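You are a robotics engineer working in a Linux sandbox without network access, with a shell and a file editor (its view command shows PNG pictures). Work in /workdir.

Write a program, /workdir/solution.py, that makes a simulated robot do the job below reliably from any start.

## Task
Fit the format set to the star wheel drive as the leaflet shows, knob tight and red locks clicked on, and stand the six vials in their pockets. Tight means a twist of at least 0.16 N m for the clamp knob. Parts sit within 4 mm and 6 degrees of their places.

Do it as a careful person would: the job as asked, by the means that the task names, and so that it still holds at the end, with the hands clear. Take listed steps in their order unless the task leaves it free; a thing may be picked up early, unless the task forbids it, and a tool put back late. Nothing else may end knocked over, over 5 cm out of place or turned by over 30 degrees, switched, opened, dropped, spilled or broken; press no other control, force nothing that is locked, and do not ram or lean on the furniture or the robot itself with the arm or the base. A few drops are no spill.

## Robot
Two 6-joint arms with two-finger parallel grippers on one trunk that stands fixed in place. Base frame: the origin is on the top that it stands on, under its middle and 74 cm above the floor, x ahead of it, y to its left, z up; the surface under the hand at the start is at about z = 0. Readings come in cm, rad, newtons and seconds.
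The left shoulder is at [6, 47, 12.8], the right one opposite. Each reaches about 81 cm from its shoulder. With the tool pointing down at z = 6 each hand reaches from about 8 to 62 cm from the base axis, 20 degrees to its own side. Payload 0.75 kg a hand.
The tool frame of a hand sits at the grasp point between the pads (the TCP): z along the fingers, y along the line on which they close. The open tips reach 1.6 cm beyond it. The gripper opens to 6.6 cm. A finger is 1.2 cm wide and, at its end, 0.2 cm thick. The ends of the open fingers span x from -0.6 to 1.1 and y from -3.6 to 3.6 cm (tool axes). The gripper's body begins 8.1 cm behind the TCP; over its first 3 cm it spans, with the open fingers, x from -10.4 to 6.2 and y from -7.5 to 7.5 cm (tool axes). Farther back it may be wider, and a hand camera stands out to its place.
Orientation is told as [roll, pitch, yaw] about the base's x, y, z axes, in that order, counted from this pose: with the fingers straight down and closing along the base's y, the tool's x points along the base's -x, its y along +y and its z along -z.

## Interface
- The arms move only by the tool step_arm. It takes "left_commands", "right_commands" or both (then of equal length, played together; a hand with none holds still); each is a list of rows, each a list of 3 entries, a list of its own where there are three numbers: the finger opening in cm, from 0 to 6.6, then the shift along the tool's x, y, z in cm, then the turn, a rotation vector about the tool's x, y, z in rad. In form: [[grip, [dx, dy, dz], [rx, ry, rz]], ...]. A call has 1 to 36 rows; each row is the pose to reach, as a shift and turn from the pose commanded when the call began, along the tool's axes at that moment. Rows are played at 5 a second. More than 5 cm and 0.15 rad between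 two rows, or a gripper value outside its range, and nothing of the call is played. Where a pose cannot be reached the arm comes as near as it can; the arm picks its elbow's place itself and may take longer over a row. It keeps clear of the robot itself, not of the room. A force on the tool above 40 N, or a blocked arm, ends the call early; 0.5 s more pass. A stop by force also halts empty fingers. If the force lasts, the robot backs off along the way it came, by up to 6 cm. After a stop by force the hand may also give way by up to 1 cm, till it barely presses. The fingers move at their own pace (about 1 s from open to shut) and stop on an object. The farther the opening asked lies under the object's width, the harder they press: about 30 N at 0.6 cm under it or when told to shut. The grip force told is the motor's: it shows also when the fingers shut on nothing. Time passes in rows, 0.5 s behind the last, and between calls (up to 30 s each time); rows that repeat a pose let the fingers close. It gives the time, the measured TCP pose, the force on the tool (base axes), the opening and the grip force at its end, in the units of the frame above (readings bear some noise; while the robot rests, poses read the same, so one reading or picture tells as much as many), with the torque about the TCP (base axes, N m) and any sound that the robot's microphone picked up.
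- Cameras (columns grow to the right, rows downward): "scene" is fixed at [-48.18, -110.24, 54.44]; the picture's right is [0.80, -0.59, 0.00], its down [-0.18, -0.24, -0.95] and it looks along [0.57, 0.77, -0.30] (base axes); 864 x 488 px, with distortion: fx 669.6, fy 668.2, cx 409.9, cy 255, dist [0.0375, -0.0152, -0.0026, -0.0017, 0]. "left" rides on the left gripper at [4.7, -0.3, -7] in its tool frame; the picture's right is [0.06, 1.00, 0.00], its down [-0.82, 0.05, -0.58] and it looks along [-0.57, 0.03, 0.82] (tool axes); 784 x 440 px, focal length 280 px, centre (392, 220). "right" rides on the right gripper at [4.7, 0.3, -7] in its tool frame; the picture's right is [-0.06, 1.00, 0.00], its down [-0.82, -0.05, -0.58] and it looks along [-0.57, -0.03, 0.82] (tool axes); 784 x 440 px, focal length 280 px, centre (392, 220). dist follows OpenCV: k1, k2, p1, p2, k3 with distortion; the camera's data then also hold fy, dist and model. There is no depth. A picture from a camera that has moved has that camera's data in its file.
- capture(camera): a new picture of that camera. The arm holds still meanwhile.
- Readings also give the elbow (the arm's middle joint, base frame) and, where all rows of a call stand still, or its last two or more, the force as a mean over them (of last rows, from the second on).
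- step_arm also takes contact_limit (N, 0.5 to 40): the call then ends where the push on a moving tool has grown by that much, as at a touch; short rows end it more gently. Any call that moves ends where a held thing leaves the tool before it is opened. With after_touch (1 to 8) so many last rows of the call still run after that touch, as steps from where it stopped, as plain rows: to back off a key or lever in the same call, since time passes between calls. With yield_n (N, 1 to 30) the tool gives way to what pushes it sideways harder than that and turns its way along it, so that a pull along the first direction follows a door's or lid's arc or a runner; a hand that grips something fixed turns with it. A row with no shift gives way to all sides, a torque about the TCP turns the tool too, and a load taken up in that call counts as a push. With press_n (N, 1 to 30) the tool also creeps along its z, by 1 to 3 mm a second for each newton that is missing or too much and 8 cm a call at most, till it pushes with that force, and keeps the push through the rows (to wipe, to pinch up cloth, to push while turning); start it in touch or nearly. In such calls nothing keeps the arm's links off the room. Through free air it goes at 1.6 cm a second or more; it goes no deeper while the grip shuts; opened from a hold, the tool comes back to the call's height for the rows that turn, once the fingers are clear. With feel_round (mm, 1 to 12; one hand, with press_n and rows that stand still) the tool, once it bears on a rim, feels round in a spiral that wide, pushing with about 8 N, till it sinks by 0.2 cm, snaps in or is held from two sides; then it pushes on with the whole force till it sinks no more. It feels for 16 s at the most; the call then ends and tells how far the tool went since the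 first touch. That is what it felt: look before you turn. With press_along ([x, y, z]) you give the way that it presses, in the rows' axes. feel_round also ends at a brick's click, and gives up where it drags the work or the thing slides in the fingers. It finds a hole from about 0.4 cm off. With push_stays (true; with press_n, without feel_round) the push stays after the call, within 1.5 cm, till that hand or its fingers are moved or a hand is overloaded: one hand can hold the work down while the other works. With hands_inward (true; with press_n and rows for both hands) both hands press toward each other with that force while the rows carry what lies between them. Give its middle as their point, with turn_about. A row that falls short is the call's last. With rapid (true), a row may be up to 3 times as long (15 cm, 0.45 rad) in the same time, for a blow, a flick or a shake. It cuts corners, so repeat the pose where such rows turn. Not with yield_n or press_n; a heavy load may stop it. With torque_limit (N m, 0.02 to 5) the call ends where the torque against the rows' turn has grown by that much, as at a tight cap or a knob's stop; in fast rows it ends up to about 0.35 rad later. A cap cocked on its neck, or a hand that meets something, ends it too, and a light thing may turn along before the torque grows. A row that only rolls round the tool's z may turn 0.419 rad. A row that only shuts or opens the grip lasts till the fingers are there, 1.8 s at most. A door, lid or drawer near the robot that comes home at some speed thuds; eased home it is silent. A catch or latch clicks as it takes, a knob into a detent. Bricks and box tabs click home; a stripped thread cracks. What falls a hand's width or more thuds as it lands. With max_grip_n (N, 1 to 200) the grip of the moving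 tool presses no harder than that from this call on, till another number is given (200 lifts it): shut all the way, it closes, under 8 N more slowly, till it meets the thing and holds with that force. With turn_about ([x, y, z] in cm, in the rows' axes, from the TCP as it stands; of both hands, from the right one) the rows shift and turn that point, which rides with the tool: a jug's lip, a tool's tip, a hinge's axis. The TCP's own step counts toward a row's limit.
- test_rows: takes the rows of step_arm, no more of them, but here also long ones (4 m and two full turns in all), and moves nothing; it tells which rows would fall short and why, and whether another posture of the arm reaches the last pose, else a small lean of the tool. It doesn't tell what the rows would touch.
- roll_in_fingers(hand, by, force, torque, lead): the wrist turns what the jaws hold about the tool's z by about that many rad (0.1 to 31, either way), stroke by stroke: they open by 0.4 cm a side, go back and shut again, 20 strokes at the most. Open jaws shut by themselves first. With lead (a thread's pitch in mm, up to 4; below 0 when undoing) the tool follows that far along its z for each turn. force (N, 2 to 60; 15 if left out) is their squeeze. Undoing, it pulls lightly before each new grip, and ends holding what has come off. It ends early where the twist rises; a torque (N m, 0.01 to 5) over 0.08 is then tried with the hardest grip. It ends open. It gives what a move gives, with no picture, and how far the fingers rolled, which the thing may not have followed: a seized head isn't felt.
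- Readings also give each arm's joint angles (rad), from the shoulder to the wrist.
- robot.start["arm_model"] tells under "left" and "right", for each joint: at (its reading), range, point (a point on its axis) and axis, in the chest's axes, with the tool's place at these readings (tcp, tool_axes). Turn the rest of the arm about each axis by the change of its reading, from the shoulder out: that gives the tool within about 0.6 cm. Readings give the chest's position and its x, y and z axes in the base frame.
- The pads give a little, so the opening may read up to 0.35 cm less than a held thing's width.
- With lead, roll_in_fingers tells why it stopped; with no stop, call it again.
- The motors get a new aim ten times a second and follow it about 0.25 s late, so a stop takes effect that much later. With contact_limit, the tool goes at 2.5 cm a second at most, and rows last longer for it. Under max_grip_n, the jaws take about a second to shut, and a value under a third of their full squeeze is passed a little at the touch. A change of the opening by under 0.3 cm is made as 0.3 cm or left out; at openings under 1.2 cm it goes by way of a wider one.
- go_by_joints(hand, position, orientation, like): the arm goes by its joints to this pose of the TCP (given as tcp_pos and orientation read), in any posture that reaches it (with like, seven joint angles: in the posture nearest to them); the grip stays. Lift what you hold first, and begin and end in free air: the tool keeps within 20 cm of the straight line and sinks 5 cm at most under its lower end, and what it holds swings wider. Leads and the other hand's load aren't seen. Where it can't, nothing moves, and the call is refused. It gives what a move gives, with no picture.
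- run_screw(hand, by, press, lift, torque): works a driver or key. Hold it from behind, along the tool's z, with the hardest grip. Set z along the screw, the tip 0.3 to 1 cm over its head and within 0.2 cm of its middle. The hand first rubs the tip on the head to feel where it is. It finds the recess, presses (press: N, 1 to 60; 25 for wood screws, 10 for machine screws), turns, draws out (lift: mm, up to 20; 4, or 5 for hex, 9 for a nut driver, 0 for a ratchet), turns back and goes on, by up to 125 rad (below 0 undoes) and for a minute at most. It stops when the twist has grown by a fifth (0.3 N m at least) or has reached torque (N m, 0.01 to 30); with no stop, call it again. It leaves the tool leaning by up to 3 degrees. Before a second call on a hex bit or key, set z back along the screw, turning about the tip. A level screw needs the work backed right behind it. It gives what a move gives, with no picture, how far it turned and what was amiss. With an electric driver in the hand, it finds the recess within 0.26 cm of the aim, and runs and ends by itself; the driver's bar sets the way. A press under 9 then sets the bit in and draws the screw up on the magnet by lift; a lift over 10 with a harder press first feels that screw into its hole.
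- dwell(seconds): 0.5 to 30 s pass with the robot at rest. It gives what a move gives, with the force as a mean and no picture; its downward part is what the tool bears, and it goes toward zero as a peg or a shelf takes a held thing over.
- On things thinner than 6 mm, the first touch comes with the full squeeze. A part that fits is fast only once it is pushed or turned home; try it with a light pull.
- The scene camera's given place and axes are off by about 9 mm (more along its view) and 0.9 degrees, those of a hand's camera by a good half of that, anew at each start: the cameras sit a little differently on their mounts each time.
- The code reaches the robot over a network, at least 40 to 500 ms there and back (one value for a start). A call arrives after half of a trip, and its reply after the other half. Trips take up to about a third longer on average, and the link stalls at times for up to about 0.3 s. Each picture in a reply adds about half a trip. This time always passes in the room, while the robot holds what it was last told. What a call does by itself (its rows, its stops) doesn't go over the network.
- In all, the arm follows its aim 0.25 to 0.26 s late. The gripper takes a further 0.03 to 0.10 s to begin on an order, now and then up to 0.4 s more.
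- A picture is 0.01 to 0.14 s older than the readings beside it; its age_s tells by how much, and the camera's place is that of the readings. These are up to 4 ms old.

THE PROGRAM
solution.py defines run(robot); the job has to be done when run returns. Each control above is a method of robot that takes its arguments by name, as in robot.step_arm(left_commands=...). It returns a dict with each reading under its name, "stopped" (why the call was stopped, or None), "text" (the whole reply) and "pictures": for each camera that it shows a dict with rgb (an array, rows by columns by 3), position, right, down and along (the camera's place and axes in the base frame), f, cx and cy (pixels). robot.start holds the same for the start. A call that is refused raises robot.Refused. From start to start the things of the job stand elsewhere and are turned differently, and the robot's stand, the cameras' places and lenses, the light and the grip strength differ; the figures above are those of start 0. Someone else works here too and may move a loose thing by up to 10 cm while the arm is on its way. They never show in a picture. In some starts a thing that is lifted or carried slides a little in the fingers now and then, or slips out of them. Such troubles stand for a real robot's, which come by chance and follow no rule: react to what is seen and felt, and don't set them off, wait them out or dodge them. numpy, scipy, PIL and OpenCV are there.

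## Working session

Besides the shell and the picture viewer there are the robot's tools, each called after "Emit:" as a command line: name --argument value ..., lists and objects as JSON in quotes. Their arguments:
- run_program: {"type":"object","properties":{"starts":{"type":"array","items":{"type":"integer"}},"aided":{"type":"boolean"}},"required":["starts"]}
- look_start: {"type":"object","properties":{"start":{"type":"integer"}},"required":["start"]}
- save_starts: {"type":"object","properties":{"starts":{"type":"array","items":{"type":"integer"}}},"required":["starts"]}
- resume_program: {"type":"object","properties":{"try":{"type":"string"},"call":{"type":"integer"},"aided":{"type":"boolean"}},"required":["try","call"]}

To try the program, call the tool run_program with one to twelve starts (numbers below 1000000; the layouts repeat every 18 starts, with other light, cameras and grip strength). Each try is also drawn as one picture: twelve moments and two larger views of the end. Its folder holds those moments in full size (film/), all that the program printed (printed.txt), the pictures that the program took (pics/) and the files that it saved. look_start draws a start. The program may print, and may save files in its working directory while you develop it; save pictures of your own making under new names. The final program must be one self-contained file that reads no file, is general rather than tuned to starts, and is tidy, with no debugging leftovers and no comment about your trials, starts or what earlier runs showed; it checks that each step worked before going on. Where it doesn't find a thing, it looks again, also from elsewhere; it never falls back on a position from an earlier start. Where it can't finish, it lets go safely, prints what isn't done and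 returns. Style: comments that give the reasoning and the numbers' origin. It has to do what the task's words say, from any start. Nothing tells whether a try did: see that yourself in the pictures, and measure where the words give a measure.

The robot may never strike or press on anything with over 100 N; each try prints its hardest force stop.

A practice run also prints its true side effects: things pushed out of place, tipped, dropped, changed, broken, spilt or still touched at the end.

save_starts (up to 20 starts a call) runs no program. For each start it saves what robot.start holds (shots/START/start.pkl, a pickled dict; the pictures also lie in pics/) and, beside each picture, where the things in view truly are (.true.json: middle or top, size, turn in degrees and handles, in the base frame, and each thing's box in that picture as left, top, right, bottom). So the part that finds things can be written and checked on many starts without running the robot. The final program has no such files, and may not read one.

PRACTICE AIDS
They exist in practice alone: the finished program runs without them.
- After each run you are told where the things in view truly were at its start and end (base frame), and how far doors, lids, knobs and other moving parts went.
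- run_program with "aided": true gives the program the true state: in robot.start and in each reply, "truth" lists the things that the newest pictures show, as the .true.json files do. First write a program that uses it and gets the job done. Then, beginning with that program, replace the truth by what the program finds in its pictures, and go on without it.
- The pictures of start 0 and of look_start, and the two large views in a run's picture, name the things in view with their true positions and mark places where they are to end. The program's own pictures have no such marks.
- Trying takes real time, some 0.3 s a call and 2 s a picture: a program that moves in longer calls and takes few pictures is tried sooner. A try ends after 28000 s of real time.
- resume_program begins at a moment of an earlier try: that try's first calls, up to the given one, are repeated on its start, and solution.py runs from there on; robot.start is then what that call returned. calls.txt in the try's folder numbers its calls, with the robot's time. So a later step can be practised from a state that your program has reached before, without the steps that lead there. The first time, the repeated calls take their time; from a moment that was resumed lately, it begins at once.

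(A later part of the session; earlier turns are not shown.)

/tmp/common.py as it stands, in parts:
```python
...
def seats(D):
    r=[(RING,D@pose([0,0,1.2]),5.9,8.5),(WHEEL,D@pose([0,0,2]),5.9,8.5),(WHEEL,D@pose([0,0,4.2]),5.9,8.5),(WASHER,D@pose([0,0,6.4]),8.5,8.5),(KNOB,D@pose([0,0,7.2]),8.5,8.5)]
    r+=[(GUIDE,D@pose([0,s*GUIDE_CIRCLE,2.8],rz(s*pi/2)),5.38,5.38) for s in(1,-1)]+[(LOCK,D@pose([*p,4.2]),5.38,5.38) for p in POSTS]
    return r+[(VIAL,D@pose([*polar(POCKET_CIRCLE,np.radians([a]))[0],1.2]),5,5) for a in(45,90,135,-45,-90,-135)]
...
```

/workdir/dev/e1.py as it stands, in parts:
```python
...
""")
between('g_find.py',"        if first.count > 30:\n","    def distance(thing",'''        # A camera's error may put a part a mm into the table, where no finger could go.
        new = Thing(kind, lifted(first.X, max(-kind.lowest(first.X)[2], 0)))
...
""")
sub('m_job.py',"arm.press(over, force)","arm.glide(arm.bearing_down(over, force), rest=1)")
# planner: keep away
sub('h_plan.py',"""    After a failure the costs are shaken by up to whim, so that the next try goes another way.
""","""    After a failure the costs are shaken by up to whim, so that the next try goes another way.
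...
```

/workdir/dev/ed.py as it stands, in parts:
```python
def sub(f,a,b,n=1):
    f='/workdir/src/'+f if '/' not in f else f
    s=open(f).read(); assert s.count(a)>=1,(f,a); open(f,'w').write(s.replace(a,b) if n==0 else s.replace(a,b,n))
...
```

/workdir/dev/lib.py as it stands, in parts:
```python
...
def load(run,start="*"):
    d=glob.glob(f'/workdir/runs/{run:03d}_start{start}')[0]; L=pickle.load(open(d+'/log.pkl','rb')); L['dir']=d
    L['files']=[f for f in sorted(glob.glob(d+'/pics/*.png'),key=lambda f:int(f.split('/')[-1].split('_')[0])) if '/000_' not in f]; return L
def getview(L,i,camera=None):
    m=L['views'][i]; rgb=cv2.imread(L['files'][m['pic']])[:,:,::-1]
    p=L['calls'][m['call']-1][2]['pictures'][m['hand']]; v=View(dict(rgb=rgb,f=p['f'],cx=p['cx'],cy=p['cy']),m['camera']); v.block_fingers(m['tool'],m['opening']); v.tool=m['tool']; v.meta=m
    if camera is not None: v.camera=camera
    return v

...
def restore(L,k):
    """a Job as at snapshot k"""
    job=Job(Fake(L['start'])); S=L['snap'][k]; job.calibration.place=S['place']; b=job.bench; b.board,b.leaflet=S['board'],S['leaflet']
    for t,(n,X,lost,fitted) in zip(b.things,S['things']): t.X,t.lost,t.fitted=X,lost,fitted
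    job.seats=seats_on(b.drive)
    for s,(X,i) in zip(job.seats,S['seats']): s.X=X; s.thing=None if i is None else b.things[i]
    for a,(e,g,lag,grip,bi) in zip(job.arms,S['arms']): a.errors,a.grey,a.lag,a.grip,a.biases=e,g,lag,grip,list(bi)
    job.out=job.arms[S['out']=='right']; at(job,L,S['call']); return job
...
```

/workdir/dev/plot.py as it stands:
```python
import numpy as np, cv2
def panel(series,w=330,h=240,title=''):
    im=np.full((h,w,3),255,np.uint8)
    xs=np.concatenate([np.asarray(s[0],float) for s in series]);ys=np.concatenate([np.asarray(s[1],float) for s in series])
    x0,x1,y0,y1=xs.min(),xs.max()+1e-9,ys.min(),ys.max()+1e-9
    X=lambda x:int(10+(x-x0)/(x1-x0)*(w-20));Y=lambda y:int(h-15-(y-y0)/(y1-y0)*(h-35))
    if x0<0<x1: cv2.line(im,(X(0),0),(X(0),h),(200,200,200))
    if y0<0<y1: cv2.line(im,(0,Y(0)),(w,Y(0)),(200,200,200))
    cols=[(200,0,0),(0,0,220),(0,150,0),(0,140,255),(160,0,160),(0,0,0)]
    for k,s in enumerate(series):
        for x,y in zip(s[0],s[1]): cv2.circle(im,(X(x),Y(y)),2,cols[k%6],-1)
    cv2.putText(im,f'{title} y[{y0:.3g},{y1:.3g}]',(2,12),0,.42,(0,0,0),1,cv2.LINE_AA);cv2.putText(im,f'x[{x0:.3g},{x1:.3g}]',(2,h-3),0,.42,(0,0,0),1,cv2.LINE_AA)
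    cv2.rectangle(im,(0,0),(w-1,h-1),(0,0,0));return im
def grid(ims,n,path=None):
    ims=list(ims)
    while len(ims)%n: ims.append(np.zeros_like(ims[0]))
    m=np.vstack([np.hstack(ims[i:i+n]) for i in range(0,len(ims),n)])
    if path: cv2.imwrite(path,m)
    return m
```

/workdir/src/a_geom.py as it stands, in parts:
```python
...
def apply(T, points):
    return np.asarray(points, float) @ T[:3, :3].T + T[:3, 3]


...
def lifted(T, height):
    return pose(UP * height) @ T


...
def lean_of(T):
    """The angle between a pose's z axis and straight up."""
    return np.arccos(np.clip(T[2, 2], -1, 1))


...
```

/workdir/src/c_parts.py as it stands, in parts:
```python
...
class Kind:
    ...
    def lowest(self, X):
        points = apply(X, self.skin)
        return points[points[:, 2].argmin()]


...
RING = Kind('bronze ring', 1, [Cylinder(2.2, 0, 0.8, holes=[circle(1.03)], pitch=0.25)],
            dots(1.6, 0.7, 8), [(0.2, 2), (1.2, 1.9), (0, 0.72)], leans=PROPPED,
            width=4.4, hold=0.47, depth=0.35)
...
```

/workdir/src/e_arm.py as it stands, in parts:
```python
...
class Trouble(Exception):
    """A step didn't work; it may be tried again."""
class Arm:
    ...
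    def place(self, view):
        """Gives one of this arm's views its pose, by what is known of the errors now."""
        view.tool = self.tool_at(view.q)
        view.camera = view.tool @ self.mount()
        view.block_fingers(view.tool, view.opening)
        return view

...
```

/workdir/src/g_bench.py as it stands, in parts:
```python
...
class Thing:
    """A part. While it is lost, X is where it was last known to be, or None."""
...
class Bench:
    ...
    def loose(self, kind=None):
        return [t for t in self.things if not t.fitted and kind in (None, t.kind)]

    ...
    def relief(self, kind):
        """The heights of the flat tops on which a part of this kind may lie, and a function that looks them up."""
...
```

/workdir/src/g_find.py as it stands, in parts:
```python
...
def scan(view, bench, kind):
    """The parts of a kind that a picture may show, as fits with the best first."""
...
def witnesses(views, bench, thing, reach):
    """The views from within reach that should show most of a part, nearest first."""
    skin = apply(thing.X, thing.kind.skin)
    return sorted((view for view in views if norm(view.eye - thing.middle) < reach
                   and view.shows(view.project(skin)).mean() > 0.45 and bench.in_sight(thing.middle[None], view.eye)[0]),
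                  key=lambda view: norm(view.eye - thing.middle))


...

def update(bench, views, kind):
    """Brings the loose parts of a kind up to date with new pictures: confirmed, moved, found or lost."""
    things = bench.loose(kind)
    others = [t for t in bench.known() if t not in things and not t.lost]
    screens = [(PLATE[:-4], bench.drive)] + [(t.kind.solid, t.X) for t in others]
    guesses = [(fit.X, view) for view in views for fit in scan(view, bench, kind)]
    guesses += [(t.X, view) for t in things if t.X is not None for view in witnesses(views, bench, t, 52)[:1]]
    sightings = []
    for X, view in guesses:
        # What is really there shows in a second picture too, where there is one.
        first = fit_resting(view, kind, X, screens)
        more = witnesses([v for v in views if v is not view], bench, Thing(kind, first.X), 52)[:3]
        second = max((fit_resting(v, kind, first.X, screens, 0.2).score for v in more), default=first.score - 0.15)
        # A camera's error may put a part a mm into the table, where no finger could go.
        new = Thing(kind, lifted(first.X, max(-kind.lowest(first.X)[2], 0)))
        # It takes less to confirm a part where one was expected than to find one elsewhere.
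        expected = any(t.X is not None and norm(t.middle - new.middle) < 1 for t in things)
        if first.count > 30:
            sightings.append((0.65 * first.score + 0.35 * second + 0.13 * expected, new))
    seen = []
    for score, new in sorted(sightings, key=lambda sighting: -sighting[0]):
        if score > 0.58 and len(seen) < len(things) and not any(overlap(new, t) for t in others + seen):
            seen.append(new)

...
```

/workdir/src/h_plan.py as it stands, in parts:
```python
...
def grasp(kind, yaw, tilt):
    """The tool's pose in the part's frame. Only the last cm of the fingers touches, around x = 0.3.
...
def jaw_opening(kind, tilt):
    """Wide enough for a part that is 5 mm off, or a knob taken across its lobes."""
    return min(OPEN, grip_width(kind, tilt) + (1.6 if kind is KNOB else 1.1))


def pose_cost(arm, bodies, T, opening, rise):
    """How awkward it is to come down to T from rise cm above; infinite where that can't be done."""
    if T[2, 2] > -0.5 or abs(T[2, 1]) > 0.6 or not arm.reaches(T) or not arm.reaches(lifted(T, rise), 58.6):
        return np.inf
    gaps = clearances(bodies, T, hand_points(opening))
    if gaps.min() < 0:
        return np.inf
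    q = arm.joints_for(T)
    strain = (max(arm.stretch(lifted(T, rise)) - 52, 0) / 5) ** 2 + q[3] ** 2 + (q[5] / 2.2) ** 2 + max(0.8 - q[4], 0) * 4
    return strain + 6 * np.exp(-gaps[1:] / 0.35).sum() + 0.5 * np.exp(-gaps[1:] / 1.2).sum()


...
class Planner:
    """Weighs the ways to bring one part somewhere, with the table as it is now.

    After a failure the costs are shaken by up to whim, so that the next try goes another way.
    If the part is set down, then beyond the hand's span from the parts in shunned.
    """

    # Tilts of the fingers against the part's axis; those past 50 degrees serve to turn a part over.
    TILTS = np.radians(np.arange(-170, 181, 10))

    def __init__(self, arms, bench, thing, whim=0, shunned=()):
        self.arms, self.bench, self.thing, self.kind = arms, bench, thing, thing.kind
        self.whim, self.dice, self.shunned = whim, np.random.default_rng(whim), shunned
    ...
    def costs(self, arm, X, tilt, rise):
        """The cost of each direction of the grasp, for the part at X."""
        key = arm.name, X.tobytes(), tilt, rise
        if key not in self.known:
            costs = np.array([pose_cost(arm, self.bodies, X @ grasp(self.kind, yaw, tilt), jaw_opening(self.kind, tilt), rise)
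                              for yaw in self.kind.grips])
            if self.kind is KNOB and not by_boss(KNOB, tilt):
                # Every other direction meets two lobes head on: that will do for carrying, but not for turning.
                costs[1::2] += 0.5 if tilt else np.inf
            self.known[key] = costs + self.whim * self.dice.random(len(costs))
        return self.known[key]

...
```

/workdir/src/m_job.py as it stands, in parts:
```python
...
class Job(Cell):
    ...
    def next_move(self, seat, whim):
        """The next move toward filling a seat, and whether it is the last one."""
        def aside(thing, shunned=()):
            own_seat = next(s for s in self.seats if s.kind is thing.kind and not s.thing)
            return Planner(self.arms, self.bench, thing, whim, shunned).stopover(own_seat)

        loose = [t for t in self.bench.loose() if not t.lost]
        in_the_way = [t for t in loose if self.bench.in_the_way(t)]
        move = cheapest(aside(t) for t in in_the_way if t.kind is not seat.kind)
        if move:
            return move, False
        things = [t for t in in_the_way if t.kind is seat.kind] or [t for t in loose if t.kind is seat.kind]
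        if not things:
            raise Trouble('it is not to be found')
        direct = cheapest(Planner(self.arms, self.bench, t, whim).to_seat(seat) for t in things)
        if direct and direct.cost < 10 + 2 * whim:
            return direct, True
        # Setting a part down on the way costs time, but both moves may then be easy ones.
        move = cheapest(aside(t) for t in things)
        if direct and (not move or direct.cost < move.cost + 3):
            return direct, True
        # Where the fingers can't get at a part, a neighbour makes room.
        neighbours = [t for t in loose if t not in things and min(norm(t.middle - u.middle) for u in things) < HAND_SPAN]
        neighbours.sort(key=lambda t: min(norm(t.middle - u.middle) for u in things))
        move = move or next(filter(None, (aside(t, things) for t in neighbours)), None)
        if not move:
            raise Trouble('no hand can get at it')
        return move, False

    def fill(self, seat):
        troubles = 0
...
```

```bash
cd /workdir && cat src/d_vision.py src/f_calib.py; cat dev/g5.py dev/x_job.py dev/lib.py dev/sm.py dev/build.sh dev/z_log.py dev/pv.py dev/t6.py dev/data.py
```

```text
# ---------------------------------------------------------------- pictures

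class View:
    """A hand camera's picture with the camera's corrected pose."""

    def __init__(self, picture, camera):
        self.rgb = np.ascontiguousarray(picture['rgb'])
        self.smooth = cv2.GaussianBlur(self.rgb.astype(np.float32), (0, 0), 0.6)
        self.f, self.centre = picture['f'], np.array([picture['cx'], picture['cy']])
        self.camera = camera
        self.blocked = np.zeros(self.rgb.shape[:2], bool)

    @property
    def eye(self):
        return self.camera[:3, 3]

    def block_fingers(self, tool, opening):
        """Marks the pixels that the hand's own fingers cover: they fill the lower corners."""
        mask = np.zeros(self.blocked.shape, np.uint8)
        for side in (-1, 1):
            corners = self.project(apply(tool, (FINGER_OUTLINE + [0, opening / 2, 0]) * [1, side, 1]))
            knuckle, tip_outer, tip_near, tip_far, root = corners
            down = tip_far + (root - tip_far) * 8
            outline = [knuckle + [side * 2000, -20], knuckle + [0, -12], knuckle, tip_outer, tip_near, tip_far,
                       down, down + [side * 2000, 0]]
            cv2.fillPoly(mask, [np.round(outline).astype(np.int32)], 1)
        self.blocked = cv2.dilate(mask, np.ones((7, 7), np.uint8)) > 0

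    def project(self, points):
        q = (np.asarray(points, float) - self.eye) @ self.camera[:3, :3]
        return q[..., :2] / np.maximum(q[..., 2:], 0.01) * self.f + self.centre

    def rays(self, pixels):
        xy = (np.asarray(pixels, float) - self.centre) / self.f
        return np.concatenate([xy, np.ones(xy.shape[:-1] + (1,))], -1) @ self.camera[:3, :3].T

    def on_plane(self, pixels, z):
        d = self.rays(pixels)
        return self.eye + d * (z - self.eye[2]) / np.minimum(d[..., 2:], -1e-3)

    def shows(self, pixels):
        """Which pixels lie in the picture and off the fingers."""
        u, v = np.moveaxis(np.round(np.clip(pixels, -9, 9999)).astype(int), -1, 0)
        rows, columns = self.blocked.shape
        inside = (u > 2) & (u < columns - 3) & (v > 2) & (v < rows - 3)
        return inside & ~self.blocked[np.clip(v, 0, rows - 1), np.clip(u, 0, columns - 1)]

    def trace(self, X, edges):
        """Where the edges of a model at X lie in the picture, and their normals there."""
        points = apply(X, edges[..., :3])
        pixels = self.project(points)
        along = self.project(points + 0.01 * edges[..., 3:] @ X[:3, :3].T) - pixels
        along /= norm(along, axis=-1)[..., None] + 1e-12
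        return pixels, along[..., ::-1] * [-1, 1]

    def sample(self, pixels):
        pixels = pixels.astype(np.float32)
        return cv2.remap(self.smooth, pixels[..., 0], pixels[..., 1], cv2.INTER_LINEAR,
                         borderMode=cv2.BORDER_REPLICATE)

    def find_edges(self, pixels, normals, spread):
        """How far along each normal the likeliest colour step lies, and its weight from 0 to 1."""
        s = np.arange(-2 * spread - 2.5, 2 * spread + 2.6, 0.5)
        line = pixels[:, None] + s[:, None] * normals[:, None]
        side = (normals[:, ::-1] * [-1, 1])[:, None]
        left, middle, right = (self.sample(line + k * side) for k in (-1, 0, 1))
        mean = (left + middle + right) / 3
        step = norm(mean[:, 4:] - mean[:, :-4], axis=2) / 2
        # A step that runs along the normal instead of across it belongs to another edge.
        step = np.maximum(step - 0.5 * norm(right - left, axis=2)[:, 2:-2] / 2, 0)
        a, b, c, s = step[:, :-2], step[:, 1:-1], step[:, 2:], s[3:-3]
        score = np.where((b >= a) & (b > c), b / (b + 8) * np.exp(-0.5 * (s / spread) ** 2), 0)
        i, j = np.arange(len(pixels)), score.argmax(1)
        a, b, c = a[i, j], b[i, j], c[i, j]
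        shift = s[j] + 0.5 * np.clip(0.5 * (a - c) / (a - 2 * b + c - 1e-9), -1, 1)
        # The cameras' grain makes steps of up to about 3 grey levels a pixel.
        return shift, np.where(score[i, j] > 0, b ** 2 / (b ** 2 + 16), 0)

    def coloured(self, ranges):
        """Which pixels have a colour in these ranges (see Kind), or lie next to one that has."""
        r, g, b = np.moveaxis((self.smooth + 1) / self.arm.grey, 2, 0)
        # The surroundings are the median over a third of the picture's height, with the fingers made grey.
        coarse = np.where(self.blocked, self.arm.grey[1], self.smooth[..., 1])[::8, ::8].astype(np.uint8)
        around = cv2.resize(cv2.medianBlur(coarse, 19), g.shape[::-1]) + 1.0
        values = np.dstack([(r + g + b) / 3, r / g, b / g, self.smooth[..., 1] / around])[..., :len(ranges)]
        mask = ((values > ranges[:, 0]) & (values < ranges[:, 1])).all(2) & ~self.blocked
        return cv2.dilate(mask.astype(np.uint8), np.ones((3, 3), np.uint8)) > 0

    def indices(self, pixels):
        """Rows and columns for these pixels, and which of them show; the others get row and column 0."""
        seen = self.shows(pixels)
        u, v = np.moveaxis(np.round(pixels * seen[..., None]).astype(int), -1, 0)
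        return (v, u), seen

    @functools.lru_cache(2)
    def edge_maps(self, slack):
        """For 8 normal directions: the strength of the best such edge within slack pixels, from 0 to 1."""
        image = cv2.GaussianBlur(self.smooth, (0, 0), 0.8)
        gx, gy = cv2.Sobel(image, -1, 1, 0) / 8, cv2.Sobel(image, -1, 0, 1) / 8
        kernel = cv2.getStructuringElement(cv2.MORPH_ELLIPSE, (2 * slack + 1,) * 2)
        maps = []
        for a in np.arange(8) * pi / 8:
            across = norm(gx * np.float32(cos(a)) + gy * np.float32(sin(a)), axis=2)
            along = norm(gy * np.float32(cos(a)) - gx * np.float32(sin(a)), axis=2)
            step = np.maximum(across - 2 * along, 0) * ~self.blocked
            maps.append(cv2.dilate((step ** 2 / (step ** 2 + 16)).astype(np.float32), kernel))
        return np.array(maps)


class Fit:
    """A model's pose X fitted to the edges in some views.

    sigma is how far the guess may be off (3 shifts, 3 turns, along axes). quality is the share of the
    model's edge points that found an edge within a pixel, and info the pictures' own certainty.
    """

    def __init__(self, views, model, guess, sigma, screens=(), spreads=(4, 3, 2, 1.5, 1), start=None, axes=np.eye(3)):
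        self.X = guess if start is None else start
        axes = np.kron(np.eye(2), axes)
        prior = axes @ np.diag(1 / np.asarray(sigma, float) ** 2) @ axes.T
        self.quality, self.count, self.info = 0.0, 0, np.zeros((6, 6))
        for k, spread in enumerate(spreads):
            if k in (0, len(spreads) - 2):
                edges = [visible_edges(model, self.X, view.eye, screens) for view in views]
            parts = [self._measure(view, e, spread) for view, e in zip(views, edges)]
            J, shift, weight = (np.concatenate(column) for column in zip(*parts))
            if len(shift) < 10:
                self.quality = 0.0
                return
            step = np.zeros(6)
            for _ in range(5):
                miss = shift - J @ step
                # Neighbouring points err together, so each counts as if it were 1 px off.
                w = weight / (1 + (miss / (0.6 * spread)) ** 2)
                self.info = J.T @ (J * w[:, None])
                step = np.linalg.solve(self.info + prior, J.T @ (w * shift) + prior @ gap(guess, self.X))
            self.X = nudge(self.X, step)
            self.count = len(shift)
            self.quality = float(np.mean(weight * np.exp(-0.5 * ((shift - J @ step) / 0.7) ** 2)))

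    def _measure(self, view, edges, spread):
        pixels, normals = view.trace(self.X, edges)
        k = view.shows(pixels)
        if not k.any():
            return np.zeros((0, 6)), np.zeros(0), np.zeros(0)
        pixels, normals, arms = pixels[k], normals[k], edges[k, :3] @ self.X[:3, :3].T
        depth = (arms + self.X[:3, 3] - view.eye) @ view.camera[:3, 2]
        pull = np.c_[normals * view.f, -(normals * (pixels - view.centre)).sum(1)] / depth[:, None]
        pull = pull @ view.camera[:3, :3].T
        return (np.c_[pull, np.cross(arms, pull)], *view.find_edges(pixels, normals, spread))


def edge_scores(view, edges, poses, slack):
    """For each of many poses: the share of a model's edge points that meet an edge in the picture."""
    maps, scores = view.edge_maps(slack), []
    for batch in np.array_split(poses, len(poses) // 500 + 1):
        turned = batch[:, :3, :3].transpose(0, 2, 1)
        world = np.concatenate([edges[:, :3] @ turned + batch[:, None, :3, 3], edges[:, 3:] @ turned], 2)
        pixels, normals = view.trace(np.eye(4), world)
        index, seen = view.indices(pixels)
        way = np.round(np.arctan2(normals[..., 1], normals[..., 0]) / (pi / 8)).astype(int) % 8
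        # A hidden point counts a little, about as much as one that meets an edge by chance.
        scores.append(np.where(seen, maps[(way, *index)], 0.3).mean(1))
    return np.concatenate(scores)


def best_places(view, model, poses, slack, keep):
    """Those of many poses at which the model meets most edges. The poses must show it from about the same side."""
    poses = np.array(poses)
    scores = edge_scores(view, visible_edges(model, poses[len(poses) // 2], view.eye), poses, slack)
    return poses[np.argsort(-scores)[:keep]]


# ---------------------------------------------------------------- calibration

class Calibration:
    """Finds the arms' errors and the drive's place together, from all views of the drive so far."""

    # What the task says of the errors: some degrees at the wrist, and half a cm and half a degree at a camera.
    ARM_SIGMA = np.r_[0.025, 0.01, 0.015, 0.035, 0.035, 0.035, [0.45] * 3, [0.007] * 3, 0.3, 0.3, 0.1, 0.004, 0.004]
    READING_SIGMA = np.r_[[0.015] * 3, [0.0007] * 3]

    def __init__(self, arms):
        self.arms = arms
        self.place = None              # x, y and yaw of the drive
        self.sightings = []
        self.finger_fits = []

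    @property
    def drive(self):
        return self.drive_at(self.place)

    @staticmethod
    def drive_at(place):
        return pose([place[0], place[1], 0], rz(place[2]))

    def add_fingers(self, view):
        """The open fingers in a picture tell how the camera sits on its mount."""
        arm = view.arm
        own = View(dict(rgb=view.rgb, f=view.f, cx=view.centre[0], cy=view.centre[1]), arm.given_mount)
        model, steps = finger_model(arm.opening), np.arange(-1.5, 1.51, 0.15)
        if any(a is arm for a, _, _ in self.finger_fits):
            guesses = [arm.given_mount @ inv(arm.mount())]
        else:
            guesses = best_places(own, model, [pose([x, y, z]) for x in steps for y in steps for z in steps], 3, 6)
        fit = max((Fit([own], model, X, [1, 1, 1, 0.02, 0.02, 0.02]) for X in guesses), key=lambda f: f.quality)
        if fit.quality > 0.75:
            # Every picture shows the same fingers, so more of them add little: 0.4 mm and 0.2 degrees remain.
            weight = inv(inv(fit.info + np.eye(6)) + np.diag(np.r_[[0.08] * 3, [0.008] * 3] ** 2))
            self.finger_fits.append((arm, fit.X, np.linalg.cholesky(weight).T))
            self.solve()

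    def add_drive(self, view, fit):
        lever = np.eye(6)
        lever[:3, 3:] = np.cross(np.eye(3), fit.X[:3, 3] - view.tool[:3, 3]).T
        spread = inv(fit.info + np.eye(6) * 0.01) + lever @ np.diag(self.READING_SIGMA ** 2) @ lever.T
        if self.place is None:
            self.place = np.r_[fit.X[:2, 3], heading(fit.X[:3, 0])]
        self.sightings.append((view.arm, view.q, view.camera, fit.X, np.linalg.cholesky(inv(spread)).T))
        self.solve()

    def misfits(self, x):
        errors = dict(zip(self.arms, x[3:].reshape(2, -1)))
        drive, mounts = self.drive_at(x[:3]), {arm: arm.mount(errors[arm]) for arm in self.arms}
        rows = [root @ gap(X, camera @ inv(arm.tool_at(q, errors[arm]) @ mounts[arm]) @ drive)
                for arm, q, camera, X, root in self.sightings]
        rows += [root @ gap(X, arm.given_mount @ inv(mounts[arm])) for arm, X, root in self.finger_fits]
        return np.array(rows)

    def solve(self):
        x = np.r_[np.zeros(3) if self.place is None else self.place, self.arms[0].errors, self.arms[1].errors]
        prior = np.r_[[1e-6] * 3, np.tile(1 / self.ARM_SIGMA ** 2, 2)]
        for attempt in range(3):
            r = self.misfits(x)
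            if attempt < 2:
                J = np.array([(self.misfits(x + e) - r).ravel() for e in np.eye(len(x)) * 1e-5]).T / 1e-5
            # After the first step, a view that disagrees with the rest counts less.
            w = np.repeat(1 / (1 + (attempt > 0) * (r ** 2).sum(1) / 25), 6)
            x -= np.linalg.solve(J.T @ (J * w[:, None]) + np.diag(prior), J.T @ (w * r.ravel()) + prior * x)
        if self.place is not None:
            self.place = x[:3]
        for arm, errors in zip(self.arms, x[3:].reshape(2, -1)):
            arm.errors = errors


from lib import *
L=load(22,'4'); job=restore(L,0); b=job.bench
print('board',b.board[:3,3],np.degrees(heading(b.board[:3,0])))
for t in b.things: print(t.kind.name,t.X[:3,3].round(1),round(lean_of(t.X)*57.3))
ring=b.loose(RING)[0]
i=min(range(len(L['views'])),key=lambda i:norm(L['views'][i]['camera'][:3,3]-ring.middle)+100*(getview(L,i).shows(getview(L,i).project(ring.middle[None]))[0]==0)+100*(i<16))
v=getview(L,i); im=overlay(v,[(RING.model,ring.X),(BOARD.model,b.board)],3,ring.middle,(1000,600)); cv2.imwrite('/workdir/viz/a.png',im)
for arm in job.arms[:1]:
  for tilt in np.radians([-20,0,20,30,40]):
    out=[]
    for yaw in RING.grips[:12]:
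        T=ring.X@grasp(RING,yaw,tilt); g=clearances(b.bodies(without=ring),T,hand_points(5.5)); out.append('%d:%.2f'%(g.argmin(),g.min()))
    print(round(tilt*57.3),out)
print([t for t in L['views'][i]['truth'] if 'board' in t['name'] or 'ring' in t['name']])


# ---- tracing
MM = np.array([10, 10, 10, 57.3, 57.3, 57.3])
def traced(cls, name):
    def deco(f):
        old = getattr(cls, name) if cls else globals()[name]
        def new(*a, **k): return f(old, *a, **k)
        setattr(cls, name, new) if cls else globals().__setitem__(name, new)
    return deco
def now(): return next(c[2]['time_s'] for c in LOG['calls'][::-1] if 'time_s' in c[2])
def V(a): return '[' + ' '.join('%.1f' % x for x in a) + ']'
def snap(job):
    LOG.setdefault('snap', []).append(dict(call=ROBOT.n, things=[(t.kind.name, t.X, t.lost, t.fitted) for t in job.bench.things], seats=[(s.X, job.bench.things.index(s.thing) if s.thing else None) for s in job.seats],
        board=job.bench.board, leaflet=job.bench.leaflet, place=job.calibration.place, arms=[(a.errors, a.grey, a.lag, a.grip, a.biases[-9:]) for a in job.arms], out=job.out.name))
@traced(Job, 'survey')
def _(old, job):
    old(job); LOG['cal'] = (job.calibration.place, [a.errors for a in job.arms]); globals()['JOB'] = job
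    print('survey t%.0f cpu%.0f' % (now(), time.process_time()), V(job.calibration.place * [1, 1, 57.3]), 'missing', [t.kind.name for t in job.bench.things if t.lost])
@traced(Job, 'fill')
def _(old, job, seat):
    snap(job); print('== %s call %d t%.0f' % (seat.kind.name, ROBOT.n, now())); return old(job, seat)
@traced(Job, 'search')
def _(old, job, kind):
    n = ROBOT.caps; before = {t: t.X for t in job.bench.loose(kind) if t.lost}; old(job, kind)
    print(' search', kind.name, ROBOT.caps - n, 'pics', ['LOST' if t.lost else (V(t.middle), 'lean %.0f' % (57.3 * lean_of(t.X)), 'was', X is not None and V(X[:3, 3])) for t, X in before.items()])
@traced(Job, 'take')
def _(old, job, m):
    X = m.thing.X; n = ROBOT.n
    try: old(job, m)
    finally: print(' take c%d p%d %s %s tilt %.0f cost %.0f at %s to %s seen %s' % (n, ROBOT.caps, m.thing.kind.name[:5], m.arm.name[0], m.tilt * 57.3, m.cost, V(X[:3, 3]), V(m.goal[:3, 3]), V(gap(m.thing.X, X) * MM)), 'down', V(gap(m.arm.tool, m.thing.X @ m.grasp)[:3] * 10), 'open', m.arm.opening)
@traced(Job, 'check_hold')
def _(old, job, arm):
    H = arm.hold; n = len(LOG['fits'])
    try: return old(job, arm)
    finally: print('  hold p%d q%s' % (ROBOT.caps, ' '.join('%.2f' % f['q'] for f in LOG['fits'][n:n + 1] + sorted(LOG['fits'][n + 1:], key=lambda f: -f['q'])[:1])), V(gap(arm.hold, H) * MM), 'open', arm.opening, 'z %.2f' % arm.held[2, 3])
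@traced(Job, 'aim')
def _(old, job, view, seat, goal):
    r = old(job, view, seat, goal); f = LOG['fits'][-1]; print('  aim q%.2f n%d' % (f['q'], f['n']), V((gap(r, goal) * MM)[[0, 1, 5]])); return r
TRACE = []
@traced(Job, 'descend')
def _(old, job, arm, seat, goal):
    TRACE.clear(); TRACE.append(goal); h = V(gap(arm.held, goal) * MM)
    try: return old(job, arm, seat, goal)
    finally: print('  descend from', h, ' '.join(TRACE[1:]), 'end', V(gap(arm.held, goal) * MM)); TRACE.clear()
for name in ('sink', 'rub'):
    @traced(Arm, name)
    def _(old, arm, *a, name=name):
        r = old(arm, *a)
        if TRACE: TRACE.append('%s%.2f' % (name[0].upper() if name == 'rub' else '', arm.held[2, 3]) + (V(gap(arm.held, TRACE[0])[:2] * 10) if len(TRACE) == 1 or name == 'rub' else ''))
        return r
@traced(Job, 'click')
def _(old, job, arm, *a):
    n = ROBOT.n; r = old(job, arm, *a); print('  click', r, ROBOT.n - n, 'pushes', repr(arm.heard), 'z %.2f' % arm.held[2, 3]); return r
ROLLS = []
@traced(Arm, 'roll')
def _(old, arm, angle, *a, **k):
    r = old(arm, angle, *a, **k); ROLLS.append(('|' if angle < 0 else '%.2f%s@%.1f' % (arm.twist, 'S' * bool(r['stopped']), arm.q[5]))); return r
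@traced(Job, 'screw')
def _(old, job, move, X):
    arm = move.arm; ROLLS.clear(); r = old(move, X); print('  screw', r, ' '.join(ROLLS), repr(arm.heard)); return r
@traced(Job, 'true_up')
def _(old, job, arm, goal):
    a = gap(arm.held, goal); n = ROBOT.n; old(arm, goal); print('  true', V(a[:3] * 10), ROBOT.n - n, V(gap(arm.held, goal)[:3] * 10))
@traced(Job, 'seen_at')
def _(old, job, view, thing, *a):
    n = len(LOG['fits']); r = old(job, view, thing, *a); f = max(LOG['fits'][n:], key=lambda f: f['q'] * (f['n'] > 20))
    print('  %s p%d %s q%.2f n%d' % ('near' if a else 'seen', ROBOT.caps, 'MISSING' * (r is None), f['q'], f['n']), V(gap(f['X'], thing.X) * MM))
    return r
@traced(Job, 'finish')
def _(old, job):
    old(job); print('end t%.0f cpu%.0f' % (now(), time.process_time()), 'heard', [(i, c[2]['heard']) for i, c in enumerate(LOG['calls']) if c[2].get('heard')])
import glob,pickle,time,json
exec(''.join(open(f).read() for f in sorted(glob.glob('/workdir/src/[a-y]_*.py'))))
from plot import *
np.set_printoptions(precision=3,suppress=True,linewidth=170)
def campose(p):
    R=np.array([p['right'],p['down'],p['along']]).T; u,s,vt=np.linalg.svd(R); return pose(p['position'],u@vt)
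def overlay(v,items,z=2,crop=None,size=None):
    im=cv2.resize(v.rgb[:,:,::-1],None,fx=z,fy=z,interpolation=cv2.INTER_CUBIC)
    for k,(model,X) in enumerate(items):
        E=visible_edges(model,X,v.eye); uv=v.project(apply(X,E[:,:3]))
        for p in uv[v.shows(uv)]: cv2.circle(im,tuple(np.round((p+.5)*z-.5).astype(int).tolist()),1,[(0,255,255),(255,0,255),(0,255,0)][k%3],-1)
    if crop is not None:
        c=v.project(crop)*z; w,h=size; im=cv2.getRectSubPix(im,(w,h),(float(c[0]),float(c[1])))
    return im
def load(run,start="*"):
    d=glob.glob(f'/workdir/runs/{run:03d}_start{start}')[0]; L=pickle.load(open(d+'/log.pkl','rb')); L['dir']=d
    L['files']=[f for f in sorted(glob.glob(d+'/pics/*.png'),key=lambda f:int(f.split('/')[-1].split('_')[0])) if '/000_' not in f]; return L
def getview(L,i,camera=None):
    m=L['views'][i]; rgb=cv2.imread(L['files'][m['pic']])[:,:,::-1]
    p=L['calls'][m['call']-1][2]['pictures'][m['hand']]; v=View(dict(rgb=rgb,f=p['f'],cx=p['cx'],cy=p['cy']),m['camera']); v.block_fingers(m['tool'],m['opening']); v.tool=m['tool']; v.meta=m
    if camera is not None: v.camera=camera
    return v

class Fake:
    def __init__(s,start): s.start=start

def restore(L,k):
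    """a Job as at snapshot k"""
    job=Job(Fake(L['start'])); S=L['snap'][k]; job.calibration.place=S['place']; b=job.bench; b.board,b.leaflet=S['board'],S['leaflet']
    for t,(n,X,lost,fitted) in zip(b.things,S['things']): t.X,t.lost,t.fitted=X,lost,fitted
    job.seats=seats_on(b.drive)
    for s,(X,i) in zip(job.seats,S['seats']): s.X=X; s.thing=None if i is None else b.things[i]
    for a,(e,g,lag,grip,bi) in zip(job.arms,S['arms']): a.errors,a.grey,a.lag,a.grip,a.biases=e,g,lag,grip,list(bi)
    job.out=job.arms[S['out']=='right']; at(job,L,S['call']); return job
def at(job,L,call):
    r=next(c[2] for c in L['calls'][call-1::-1] if 'time_s' in c[2])
    for a in job.arms: a.read(r)
"""short summary of a run: python3 sm.py RUN [start] [-v]"""
import sys,glob,re
run=int(sys.argv[1]); st=sys.argv[2] if len(sys.argv)>2 else '*'
for d in sorted(glob.glob(f'/workdir/runs/{run:03d}_start{st}')):
    print('####',d.split('/')[-1]); out=[]
    for l in open(d+'/out.txt'):
        l=l.rstrip()
        if l.startswith('=='): out.append('|'+l.split()[1][:4]+l.split()[-2])
        elif l.startswith(' take'): w=l.split(); out.append('T'+w[3][:2]+w[4 if w[4] in 'lr' else 5])
        elif l.startswith('  descend'): out.append('d'+'R'*l.count('R'))
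        elif l.startswith('  hold'):
            v=[float(x) for x in re.search(r'\[(.*?)\]',l).group(1).split()]
            if max(map(abs,v[:3]))>3.5 or max(map(abs,v[3:5]))>4: out.append('H'+l.split()[1]+str(v).replace(',',''))
        elif l.startswith('  aim'):
            v=[float(x) for x in re.search(r'\[(.*?)\]',l).group(1).split()]
            if max(map(abs,v[:2]))>1.2: out.append('A'+str(v).replace(',',''))
        elif l.startswith('  true'): out.append('t'+l.split(']')[1].split()[0])
        elif l.startswith('  seen') or l.startswith('  near'):
            v=[float(x) for x in re.search(r'\[(.*?)\]',l).group(1).split()]
            if 'MISS' in l or max(map(abs,v[:3]))>3: out.append('\n'+l+'\n')
        elif l.startswith('  click'): out.append('c'+l.split()[1][0]+l.split()[2])
        elif l.startswith('  screw'): out.append('screw '+l.split()[1]+' %d strokes '%l.count('|')+' '.join(l.split()[-4:]))
        elif l.startswith('end'): out.append('\n'+re.sub(r"\(\d+, 'snap'\),? ?",'.',l)[:300])
        else: out.append('\n'+l[:200]+'\n')
    print(re.sub(r' *\n[ \n]*','\n ',' '.join(out)).strip())
#!/bin/bash
# usage: build.sh experiment.py  -> solution.py with logging
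cd /workdir; cat src/[a-y]_*.py ${1:+dev/$1} dev/z_log.py > solution.py; python3 -m py_compile solution.py


# ---- development logging
import pickle, time, traceback
LOG = dict(calls=[], fits=[], views=[], notes=[])
class Logged:
    def __init__(s, robot):
        s._r = robot; s.start = robot.start; s.Refused = robot.Refused; s.n = 0; s.caps = 0; s.truth = robot.start.get('truth')
        LOG['start'] = s.strip(robot.start)
    def strip(s, r):
        r = dict(r); r['pictures'] = {c: {k: v for k, v in p.items() if k != 'rgb'} for c, p in r.get('pictures', {}).items()}; return r
    def __getattr__(s, name):
        def call(**k):
            r = getattr(s._r, name)(**k); s.n += 1; s.caps += len(r.get('pictures', {}))
            if r.get('truth') and r.get('pictures'): s.truth = r['truth']
            LOG['calls'].append((name, k, s.strip(r)))
            if r.get('stopped'): print('   [call', s.n, name, 'stopped:', r['stopped'], ']')
            return r
        return call
_look = Arm.look
def look(self):
    v = _look(self); v.id = len(LOG['views'])
    LOG['views'].append(dict(hand=self.name, pic=self.robot.caps - 1, call=self.robot.n, camera=v.camera, tool=v.tool, q=v.q, opening=self.opening, truth=self.robot.truth)); return v
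Arm.look = look
_fit = Fit.__init__
def fit_init(self, views, model, guess, sigma, *a, **k):
    _fit(self, views, model, guess, sigma, *a, **k)
    name = next((n for n, m in globals().items() if m is model or (isinstance(m, Kind) and m.model is model)), None)
    if name and all(hasattr(v, 'id') for v in views):
        LOG['fits'].append(dict(views=[v.id for v in views], cams=[v.camera for v in views], model=name, guess=guess, sigma=sigma, X=self.X, q=self.quality, n=self.count))
Fit.__init__ = fit_init
_run = run
def run(robot):
    import builtins; out = open('out.txt', 'w'); globals()['print'] = lambda *a, **k: builtins.print(*a, file=out, flush=True)
    np.set_printoptions(precision=1, suppress=True, linewidth=200, formatter={'float': lambda x: '%.1f' % x})
    t = time.time(); r = Logged(robot); globals()['ROBOT'] = r
    try:
        _run(r)
    except Exception:
        print(traceback.format_exc()[-1500:])
    finally:
        pickle.dump(LOG, open('log.pkl', 'wb')); builtins.print('real', round(time.time() - t), 's; cpu', round(time.process_time()), 'calls', r.n, 'pics', r.caps)
"""python3 pv.py RUN START pic... : pictures (numbered as pN in out.txt) with the best fits drawn"""
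from lib import *
import sys
L=load(int(sys.argv[1]),sys.argv[2]); ims=[]
for p in map(int,sys.argv[3:]):
    i=[k for k,m in enumerate(L['views']) if m['pic']==p-1][0]; v=getview(L,i); items=[]
    fs=[f for f in L['fits'] if f['views']==[i]]
    for name in dict.fromkeys(f['model'] for f in fs):
        f=max((f for f in fs if f['model']==name),key=lambda f:f['q']*(f['n']>20)); M=globals()[name]; items.append((getattr(M,'model',M),f['X']))
        print(p,name,'q%.2f n%d'%(f['q'],f['n']),f['X'][:3,3].round(2),'lean %.0f'%np.degrees(lean_of(f['X'])))
    ims.append(overlay(v,items,1))
while len(ims)%2 and len(ims)>1: ims.append(ims[0]*0)
cv2.imwrite('/workdir/viz/a.png',np.vstack([np.hstack(ims[i:i+2]) for i in range(0,len(ims),2)]))
from t3 import *
_fr=None
for s in map(int,sys.argv[1:]):
    arms,b,views,truth=prepared(s); print('START',s,len(truth)); use=views
    for kind in KINDS:
        t0=time.time(); update(b,use,kind); T=[t for t in truth if NAMES[t['name']] is kind]; out=[]
        for t in b.loose(kind):
            if t.X is None: out.append('MISSING'); continue
            d=[norm(t.middle-true_middle(u)) for u in T]; q=max(fit_resting(v,kind,t.X).quality for v in witnesses(views,b,t,52)[:3] or views[:1])
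            if d and min(d)<1.5: out.append('%.1f/%.2f%s'%(min(d),q,'' if abs(np.degrees(lean_of(t.X))-T[int(np.argmin(d))]['tilt'])<8 else 'TILT%d'%np.degrees(lean_of(t.X))))
            else: out.append('%s%s/%.2f/%d'%('new' if len(T)<kind.count else 'WRONG',np.round(t.middle).astype(int).tolist(),q,np.degrees(lean_of(t.X))))
        print('  %s %.0fs'%(kind.name[:6],time.time()-t0),' '.join(out),end=';')
    print()
from lib import *
NAMES={'bronze thrust ring':RING,'thick steel washer':WASHER,'star wheel':WHEEL,'curved guide':GUIDE,'clamp knob':KNOB,'quick lock':LOCK,'test vial':VIAL}
STARTS=[0,5,7,8,9,10,12,14,15]
def dataset(s,run=15):
    L=load(run,s); arms=[Arm(Fake(L['start']),h) for h in('left','right')]; cal=Calibration(arms); cal.place=L['cal'][0]
    for a,e in zip(arms,L['cal'][1]): a.errors=e
    b=Bench(arms,cal); views=[]; truth=[]
    for i in range(len(L['views'])):
        v=getview(L,i); v.arm=arms[v.meta['hand']=='right']; v.q=v.meta['q']; v.opening=v.meta['opening']; views.append(v.arm.place(v))
        truth+=[t for t in v.meta['truth'] or [] if t['name'] in NAMES and not any(t['centre']==u['centre'] for u in truth)]
    return arms,b,views,truth
def nearest_views(views,p,n):
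    c=[(norm(v.eye-p),i) for i,v in enumerate(views) if all(v.shows(v.project(np.array(p)+d)) for d in ([2,0,0],[-2,0,0],[0,2,0],[0,-2,0]))]
    return [views[i] for d,i in sorted(c)[:n]]
def set_grey(arms,b,views):
    spots=np.array([[x,y,0] for x in np.arange(10,60,2.) for y in np.arange(-50,50,2.)])
    for arm in arms:
        px=[]
        for v in views[:16]:
            if v.arm is arm:
                p=v.project(spots); k=v.shows(p)&b.in_sight(spots,v.eye); px.append(v.sample(p[k][None])[0])
        arm.grey=np.median(np.vstack(px),0)
```

```bash
cd /workdir && head -60 runs/022_start4/out.txt | cut -c1-220; ls runs/022_start4/pics | wc -l
```

```text
survey t155 cpu172 [37.2 -4.5 -0.5] missing []
== bronze ring call 64 t155
  near p29  q0.64 n88 [0.0 -0.4 -0.1 -0.2 -0.4 0.0]
 take c64 p29 lock r tilt 20 cost 7 at [51.1 -7.4 0.0] to [20.0 4.5 0.0] seen [-0.7 1.8 0.0 0.2 -0.0 0.0] down [0.5 0.7 -0.2] open 1.96
  hold p30 q0.72 0.72 [-0.2 -0.1 -0.1 -0.1 0.1 -0.0] open 1.96 z 2.83
bronze ring: no hand can get at it
bronze ring: no hand can get at it
bronze ring: no hand can get at it
bronze ring: no hand can get at it
bronze ring: no hand can get at it
bronze ring: no hand can get at it
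bronze ring: no hand can get at it
giving up: the bronze ring could not be fitted
not done: bronze ring, star wheel, star wheel, washer, knob, guide, guide, lock, lock, lock, lock, vial, vial, vial, vial, vial, vial
end t227 cpu183 heard []
66
```

```bash
cd /workdir/dev && cat t3.py ed.py && cat > g6.py <<'EOF'
from lib import *
import sys
L=load(22,'4'); job=restore(L,0); b=job.bench
ring=b.loose(RING)[0]; print(ring.X[:3,3], apply(inv(b.board),ring.X[:3,3]))
views=[]
for i in range(26):
    v=getview(L,i); v.arm=job.arms[v.meta['hand']=='right']; v.q=v.meta['q']; v.opening=v.meta['opening']; views.append(v.arm.place(v))
print([t for t in L['start']['truth'] if 'ring' in t['name'] or 'board' in t['name']])
for v in witnesses(views,b,ring,52)[:6]:
    print(views.index(v), round(norm(v.eye-ring.middle)), [(f.X[:3,3].round(2).tolist(), round(lean_of(f.X)*57.3,1), round(f.quality,2), round(f.score,2)) for f in scan(v,b,RING)])
ring.X=None; ring.lost=True; update(b,views,RING); print(ring.X[:3,3],lean_of(ring.X)*57.3)
EOF
python3 g6.py
```

```text
from data import *
import sys
def prepared(s):
    arms,b,views,truth=dataset(s); b.leaflet=b.drive@pose([17,0,0]); set_grey(arms,b,views)
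    b.leaflet=Fit(views[:16],LEAFLET,b.leaflet,[2,2,.05,.002,.002,.05],spreads=(8,6,4,3,2,1.5,1)).X
    try: b.board=pickle.load(open(f'/tmp/board{s}.pkl','rb'))
    except FileNotFoundError:
        b.board=max((f for v in views[16:] for f in scan(v,b,BOARD)),key=lambda f:f.quality*f.count).X; pickle.dump(b.board,open(f'/tmp/board{s}.pkl','wb'))
    return arms,b,views,truth
def true_middle(t):
    p=np.array(t['centre'],float)
    if NAMES[t['name']] is GUIDE: p+=rz(np.radians(t['yaw']))@[1.75,0,0]
    return p
if __name__=='__main__':
  for s in map(int,sys.argv[1:]):
    arms,b,views,truth=prepared(s); print('START',s,len(truth))
    for kind in KINDS:
        t0=time.time(); T=[t for t in truth if NAMES[t['name']] is kind]; good={i:[] for i in range(len(T))}; bad=[]
        for k,v in list(enumerate(views))[16:]:
            for f in scan(v,b,kind):
                m=Thing(kind,f.X).middle; d=[norm(m-true_middle(t)) for t in T]
                if d and min(d)<1.5: good[int(np.argmin(d))].append('%.2f/%.1f%s'%(f.quality,min(d),'' if abs(np.degrees(lean_of(f.X))-T[int(np.argmin(d))]['tilt'])<12 else 'T'))
                else: bad.append((round(f.quality,2),k,f.count,np.round(m).astype(int).tolist(),int(np.degrees(lean_of(f.X)))))
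        print(' ',kind.name,'%.1fs'%(time.time()-t0),[' '.join(g) for g in good.values()]); print('      bad',len(bad),sorted(bad,reverse=True)[:4])
def sub(f,a,b,n=1):
    f='/workdir/src/'+f if '/' not in f else f
    s=open(f).read(); assert s.count(a)>=1,(f,a); open(f,'w').write(s.replace(a,b) if n==0 else s.replace(a,b,n))
def between(f,a,b,new):
    "replaces from the start of a up to the start of b (b=None: to the end)"
    f='/workdir/src/'+f if '/' not in f else f
    s=open(f).read(); i=s.index(a); j=len(s) if b is None else s.index(b,i+1); open(f,'w').write(s[:i]+new+s[j:])
[50.872 38.294  0.811] [5.165 3.328 0.893]
[{'name': 'bronze thrust ring', 'centre': [51.0, 38.7, 1.6], 'size': [4.4, 4.4, 0.8], 'yaw': 169.0, 'tilt': 0, 'foot_top_z': [1.2, 2.0]}]
25 32 [([50.73, 38.1, 1.1], np.float64(0.0), 0.8, np.float64(0.8)), ([51.09, 37.94, 0.56], np.float64(14.3), 0.74, np.float64(0.66)), ([50.9, 37.96, 0.69], np.float64(8.0), 0.74, np.float64(0.66))]
23 34 [([50.77, 38.19, 1.06], np.float64(0.0), 0.85, np.float64(0.85)), ([50.89, 38.31, 0.77], np.float64(1.7), 0.84, np.float64(0.76)), ([50.72, 38.15, 1.11], np.float64(4.4), 0.78, np.float64(0.7)), ([50.87, 38.2, 0.98], np.float64(6.9), 0.76, np.float64(0.68))]
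[50.781 38.203  1.032] 0.0014357730416633778
```

```bash
cd /workdir/dev && python3 - <<'EOF'
from ed import *
sub('g_find.py','''        # A camera's error may put a part a mm into the table, where no finger could go.
        new = Thing(kind, lifted(first.X, max(-kind.lowest(first.X)[2], 0)))
''','''        new = Thing(kind, surfaced(kind, first.X, height_at))
''')
sub('g_find.py','''    sightings = []
    for X, view in guesses:''','''    sightings, (_, height_at) = [], bench.relief(kind)
    for X, view in guesses:''')
sub('g_find.py','''def update(bench, views, kind):''','''def surfaced(kind, X, height_at):
    """X, lifted out of what it lies on: a camera's error may put it some mm in, where no finger could go.

    The outer 30 % of the part are left out, as it may touch a side with them.
    """
    inner = apply(X, kind.skin * [0.7, 0.7, 1])
    depths = height_at(inner) - inner[:, 2]
    return lifted(X, max(depths[depths < 0.7].max(initial=0), -kind.lowest(X)[2]))


def update(bench, views, kind):''')
sub('m_job.py','''        if not move:
            raise Trouble('no hand can get at it')''','''        if not move:
            # It may have been seen wrongly, so it is sought anew.
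            for thing in things:
                thing.lost = True
            raise Trouble('no hand can get at it')''')
sub('h_plan.py','''def pose_cost(arm, bodies, T, opening, rise):
    """How awkward it is to come down to T from rise cm above; infinite where that can't be done."""''','''def pose_cost(arm, bodies, T, opening, rise, graze):
    """How awkward it is to come down to T from rise cm above; infinite where the hand would cut deeper than graze into anything."""''')
sub('h_plan.py','''    if gaps.min() < 0:
        return np.inf
    q = arm''','''    if gaps.min() < -graze:
        return np.inf
    q = arm''')
sub('h_plan.py','''            costs = np.array([pose_cost(arm, self.bodies, X @ grasp(self.kind, yaw, tilt), jaw_opening(self.kind, tilt), rise)
                              for yaw in self.kind.grips])''','''            opening = jaw_opening(self.kind, tilt)
            costs = np.array([pose_cost(arm, self.bodies, X @ grasp(self.kind, yaw, tilt), opening, rise, 0.03 * self.whim)
                              for yaw in self.kind.grips])''')
sub('h_plan.py','''    After a failure the costs are shaken by up to whim, so that the next try goes another way.
''','''    After a failure the costs are shaken by up to whim, so that the next try goes another way, and the
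    fingers may graze things by a few mm.
''')
EOF
cat >> g6.py <<'EOF'
ring.X=restore(L,0).bench.loose(RING)[0].X; ring.X=surfaced(RING,ring.X,b.relief(RING)[1]); print(ring.X[:3,3])
m,last=job.next_move(job.seats[0],0); print(m.thing.kind.name,m.arm.name,m.cost,m.tilt,last)
EOF
python3 g6.py | tail -3; cat sim.py
```

```text
[50.781 38.203  1.1  ] 0.0014357730416633778
[50.872 38.294  1.144]
lock right 6.792811987082999 0.3490658503988659 False
from lib import *
NAMES={'bronze thrust ring':RING,'thick steel washer':WASHER,'star wheel':WHEEL,'curved guide':GUIDE,'clamp knob':KNOB,'quick lock':LOCK,'test vial':VIAL}
DR={0:(28,-4),5:(28,-4),3:(33,1),8:(33,1),14:(33,1),15:(33,1),10:(38,6)}
def truth_things(th):
    out=[]
    for t in th:
        k=NAMES[t['name']]; R=rz(np.radians(t['yaw']))@ry(np.radians(t['tilt']))@rz(pi/6*(0<t['tilt']<170)); X=pose(np.array(t['centre'])-R@UP*k.height/2,R)
        if k is GUIDE: X=X@pose([1.75,0,0])
        out.append(Thing(k,X)); out[-1].t=t
    return out
def world(s):
    S=pickle.load(open(f'/workdir/shots/{s}/start.pkl','rb')); job=Job(Fake(S)); job.calibration.place=np.r_[DR.get(s,(38,-4)),0.]
    b=job.bench; b.leaflet=b.drive@pose([17,0,0]); th=[]
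    for c in ('scene','left','right'):
        T=json.load(open(f'/workdir/shots/{s}/pics/000_{c}.true.json')); T=T if isinstance(T,list) else T['things']
        th+=[t for t in T if t['name'] in NAMES and not any(t['centre']==u['centre'] for u in th)]
    try: b.board=pickle.load(open(f'/tmp/board{s}.pkl','rb'))
    except FileNotFoundError: pass
    b.things=truth_things(th); job.seats=seats_on(b.drive); return job
if __name__=='__main__':
  import sys
  for s in map(int,sys.argv[1:]):
    job=world(s); b=job.bench; t0=time.time(); line=[]
    for seat in job.seats:
        if not b.loose(seat.kind): continue
        txt=''
        for k in range(6):
            try: m,last=job.next_move(seat,0)
            except Trouble as e: txt+='FAIL'; break
            m.thing.X=m.goal
            if last: txt+='%s%.0f/%.0f'%(m.arm.name[0].upper(),m.tilt*57.3,m.cost); m.thing.fitted=True; seat.thing=m.thing; break
            txt+='[%s %s%.0f/%.0f(%.0f,%.0f)%.0f]'%(m.thing.kind.name[:4],m.arm.name[0],m.tilt*57.3,m.cost,*m.goal[:2,3],lean_of(m.goal)*57.3)
        line.append(seat.kind.name[:2]+':'+txt)
    print(s,'%.0fs'%(time.time()-t0),' '.join(line),flush=True)
```

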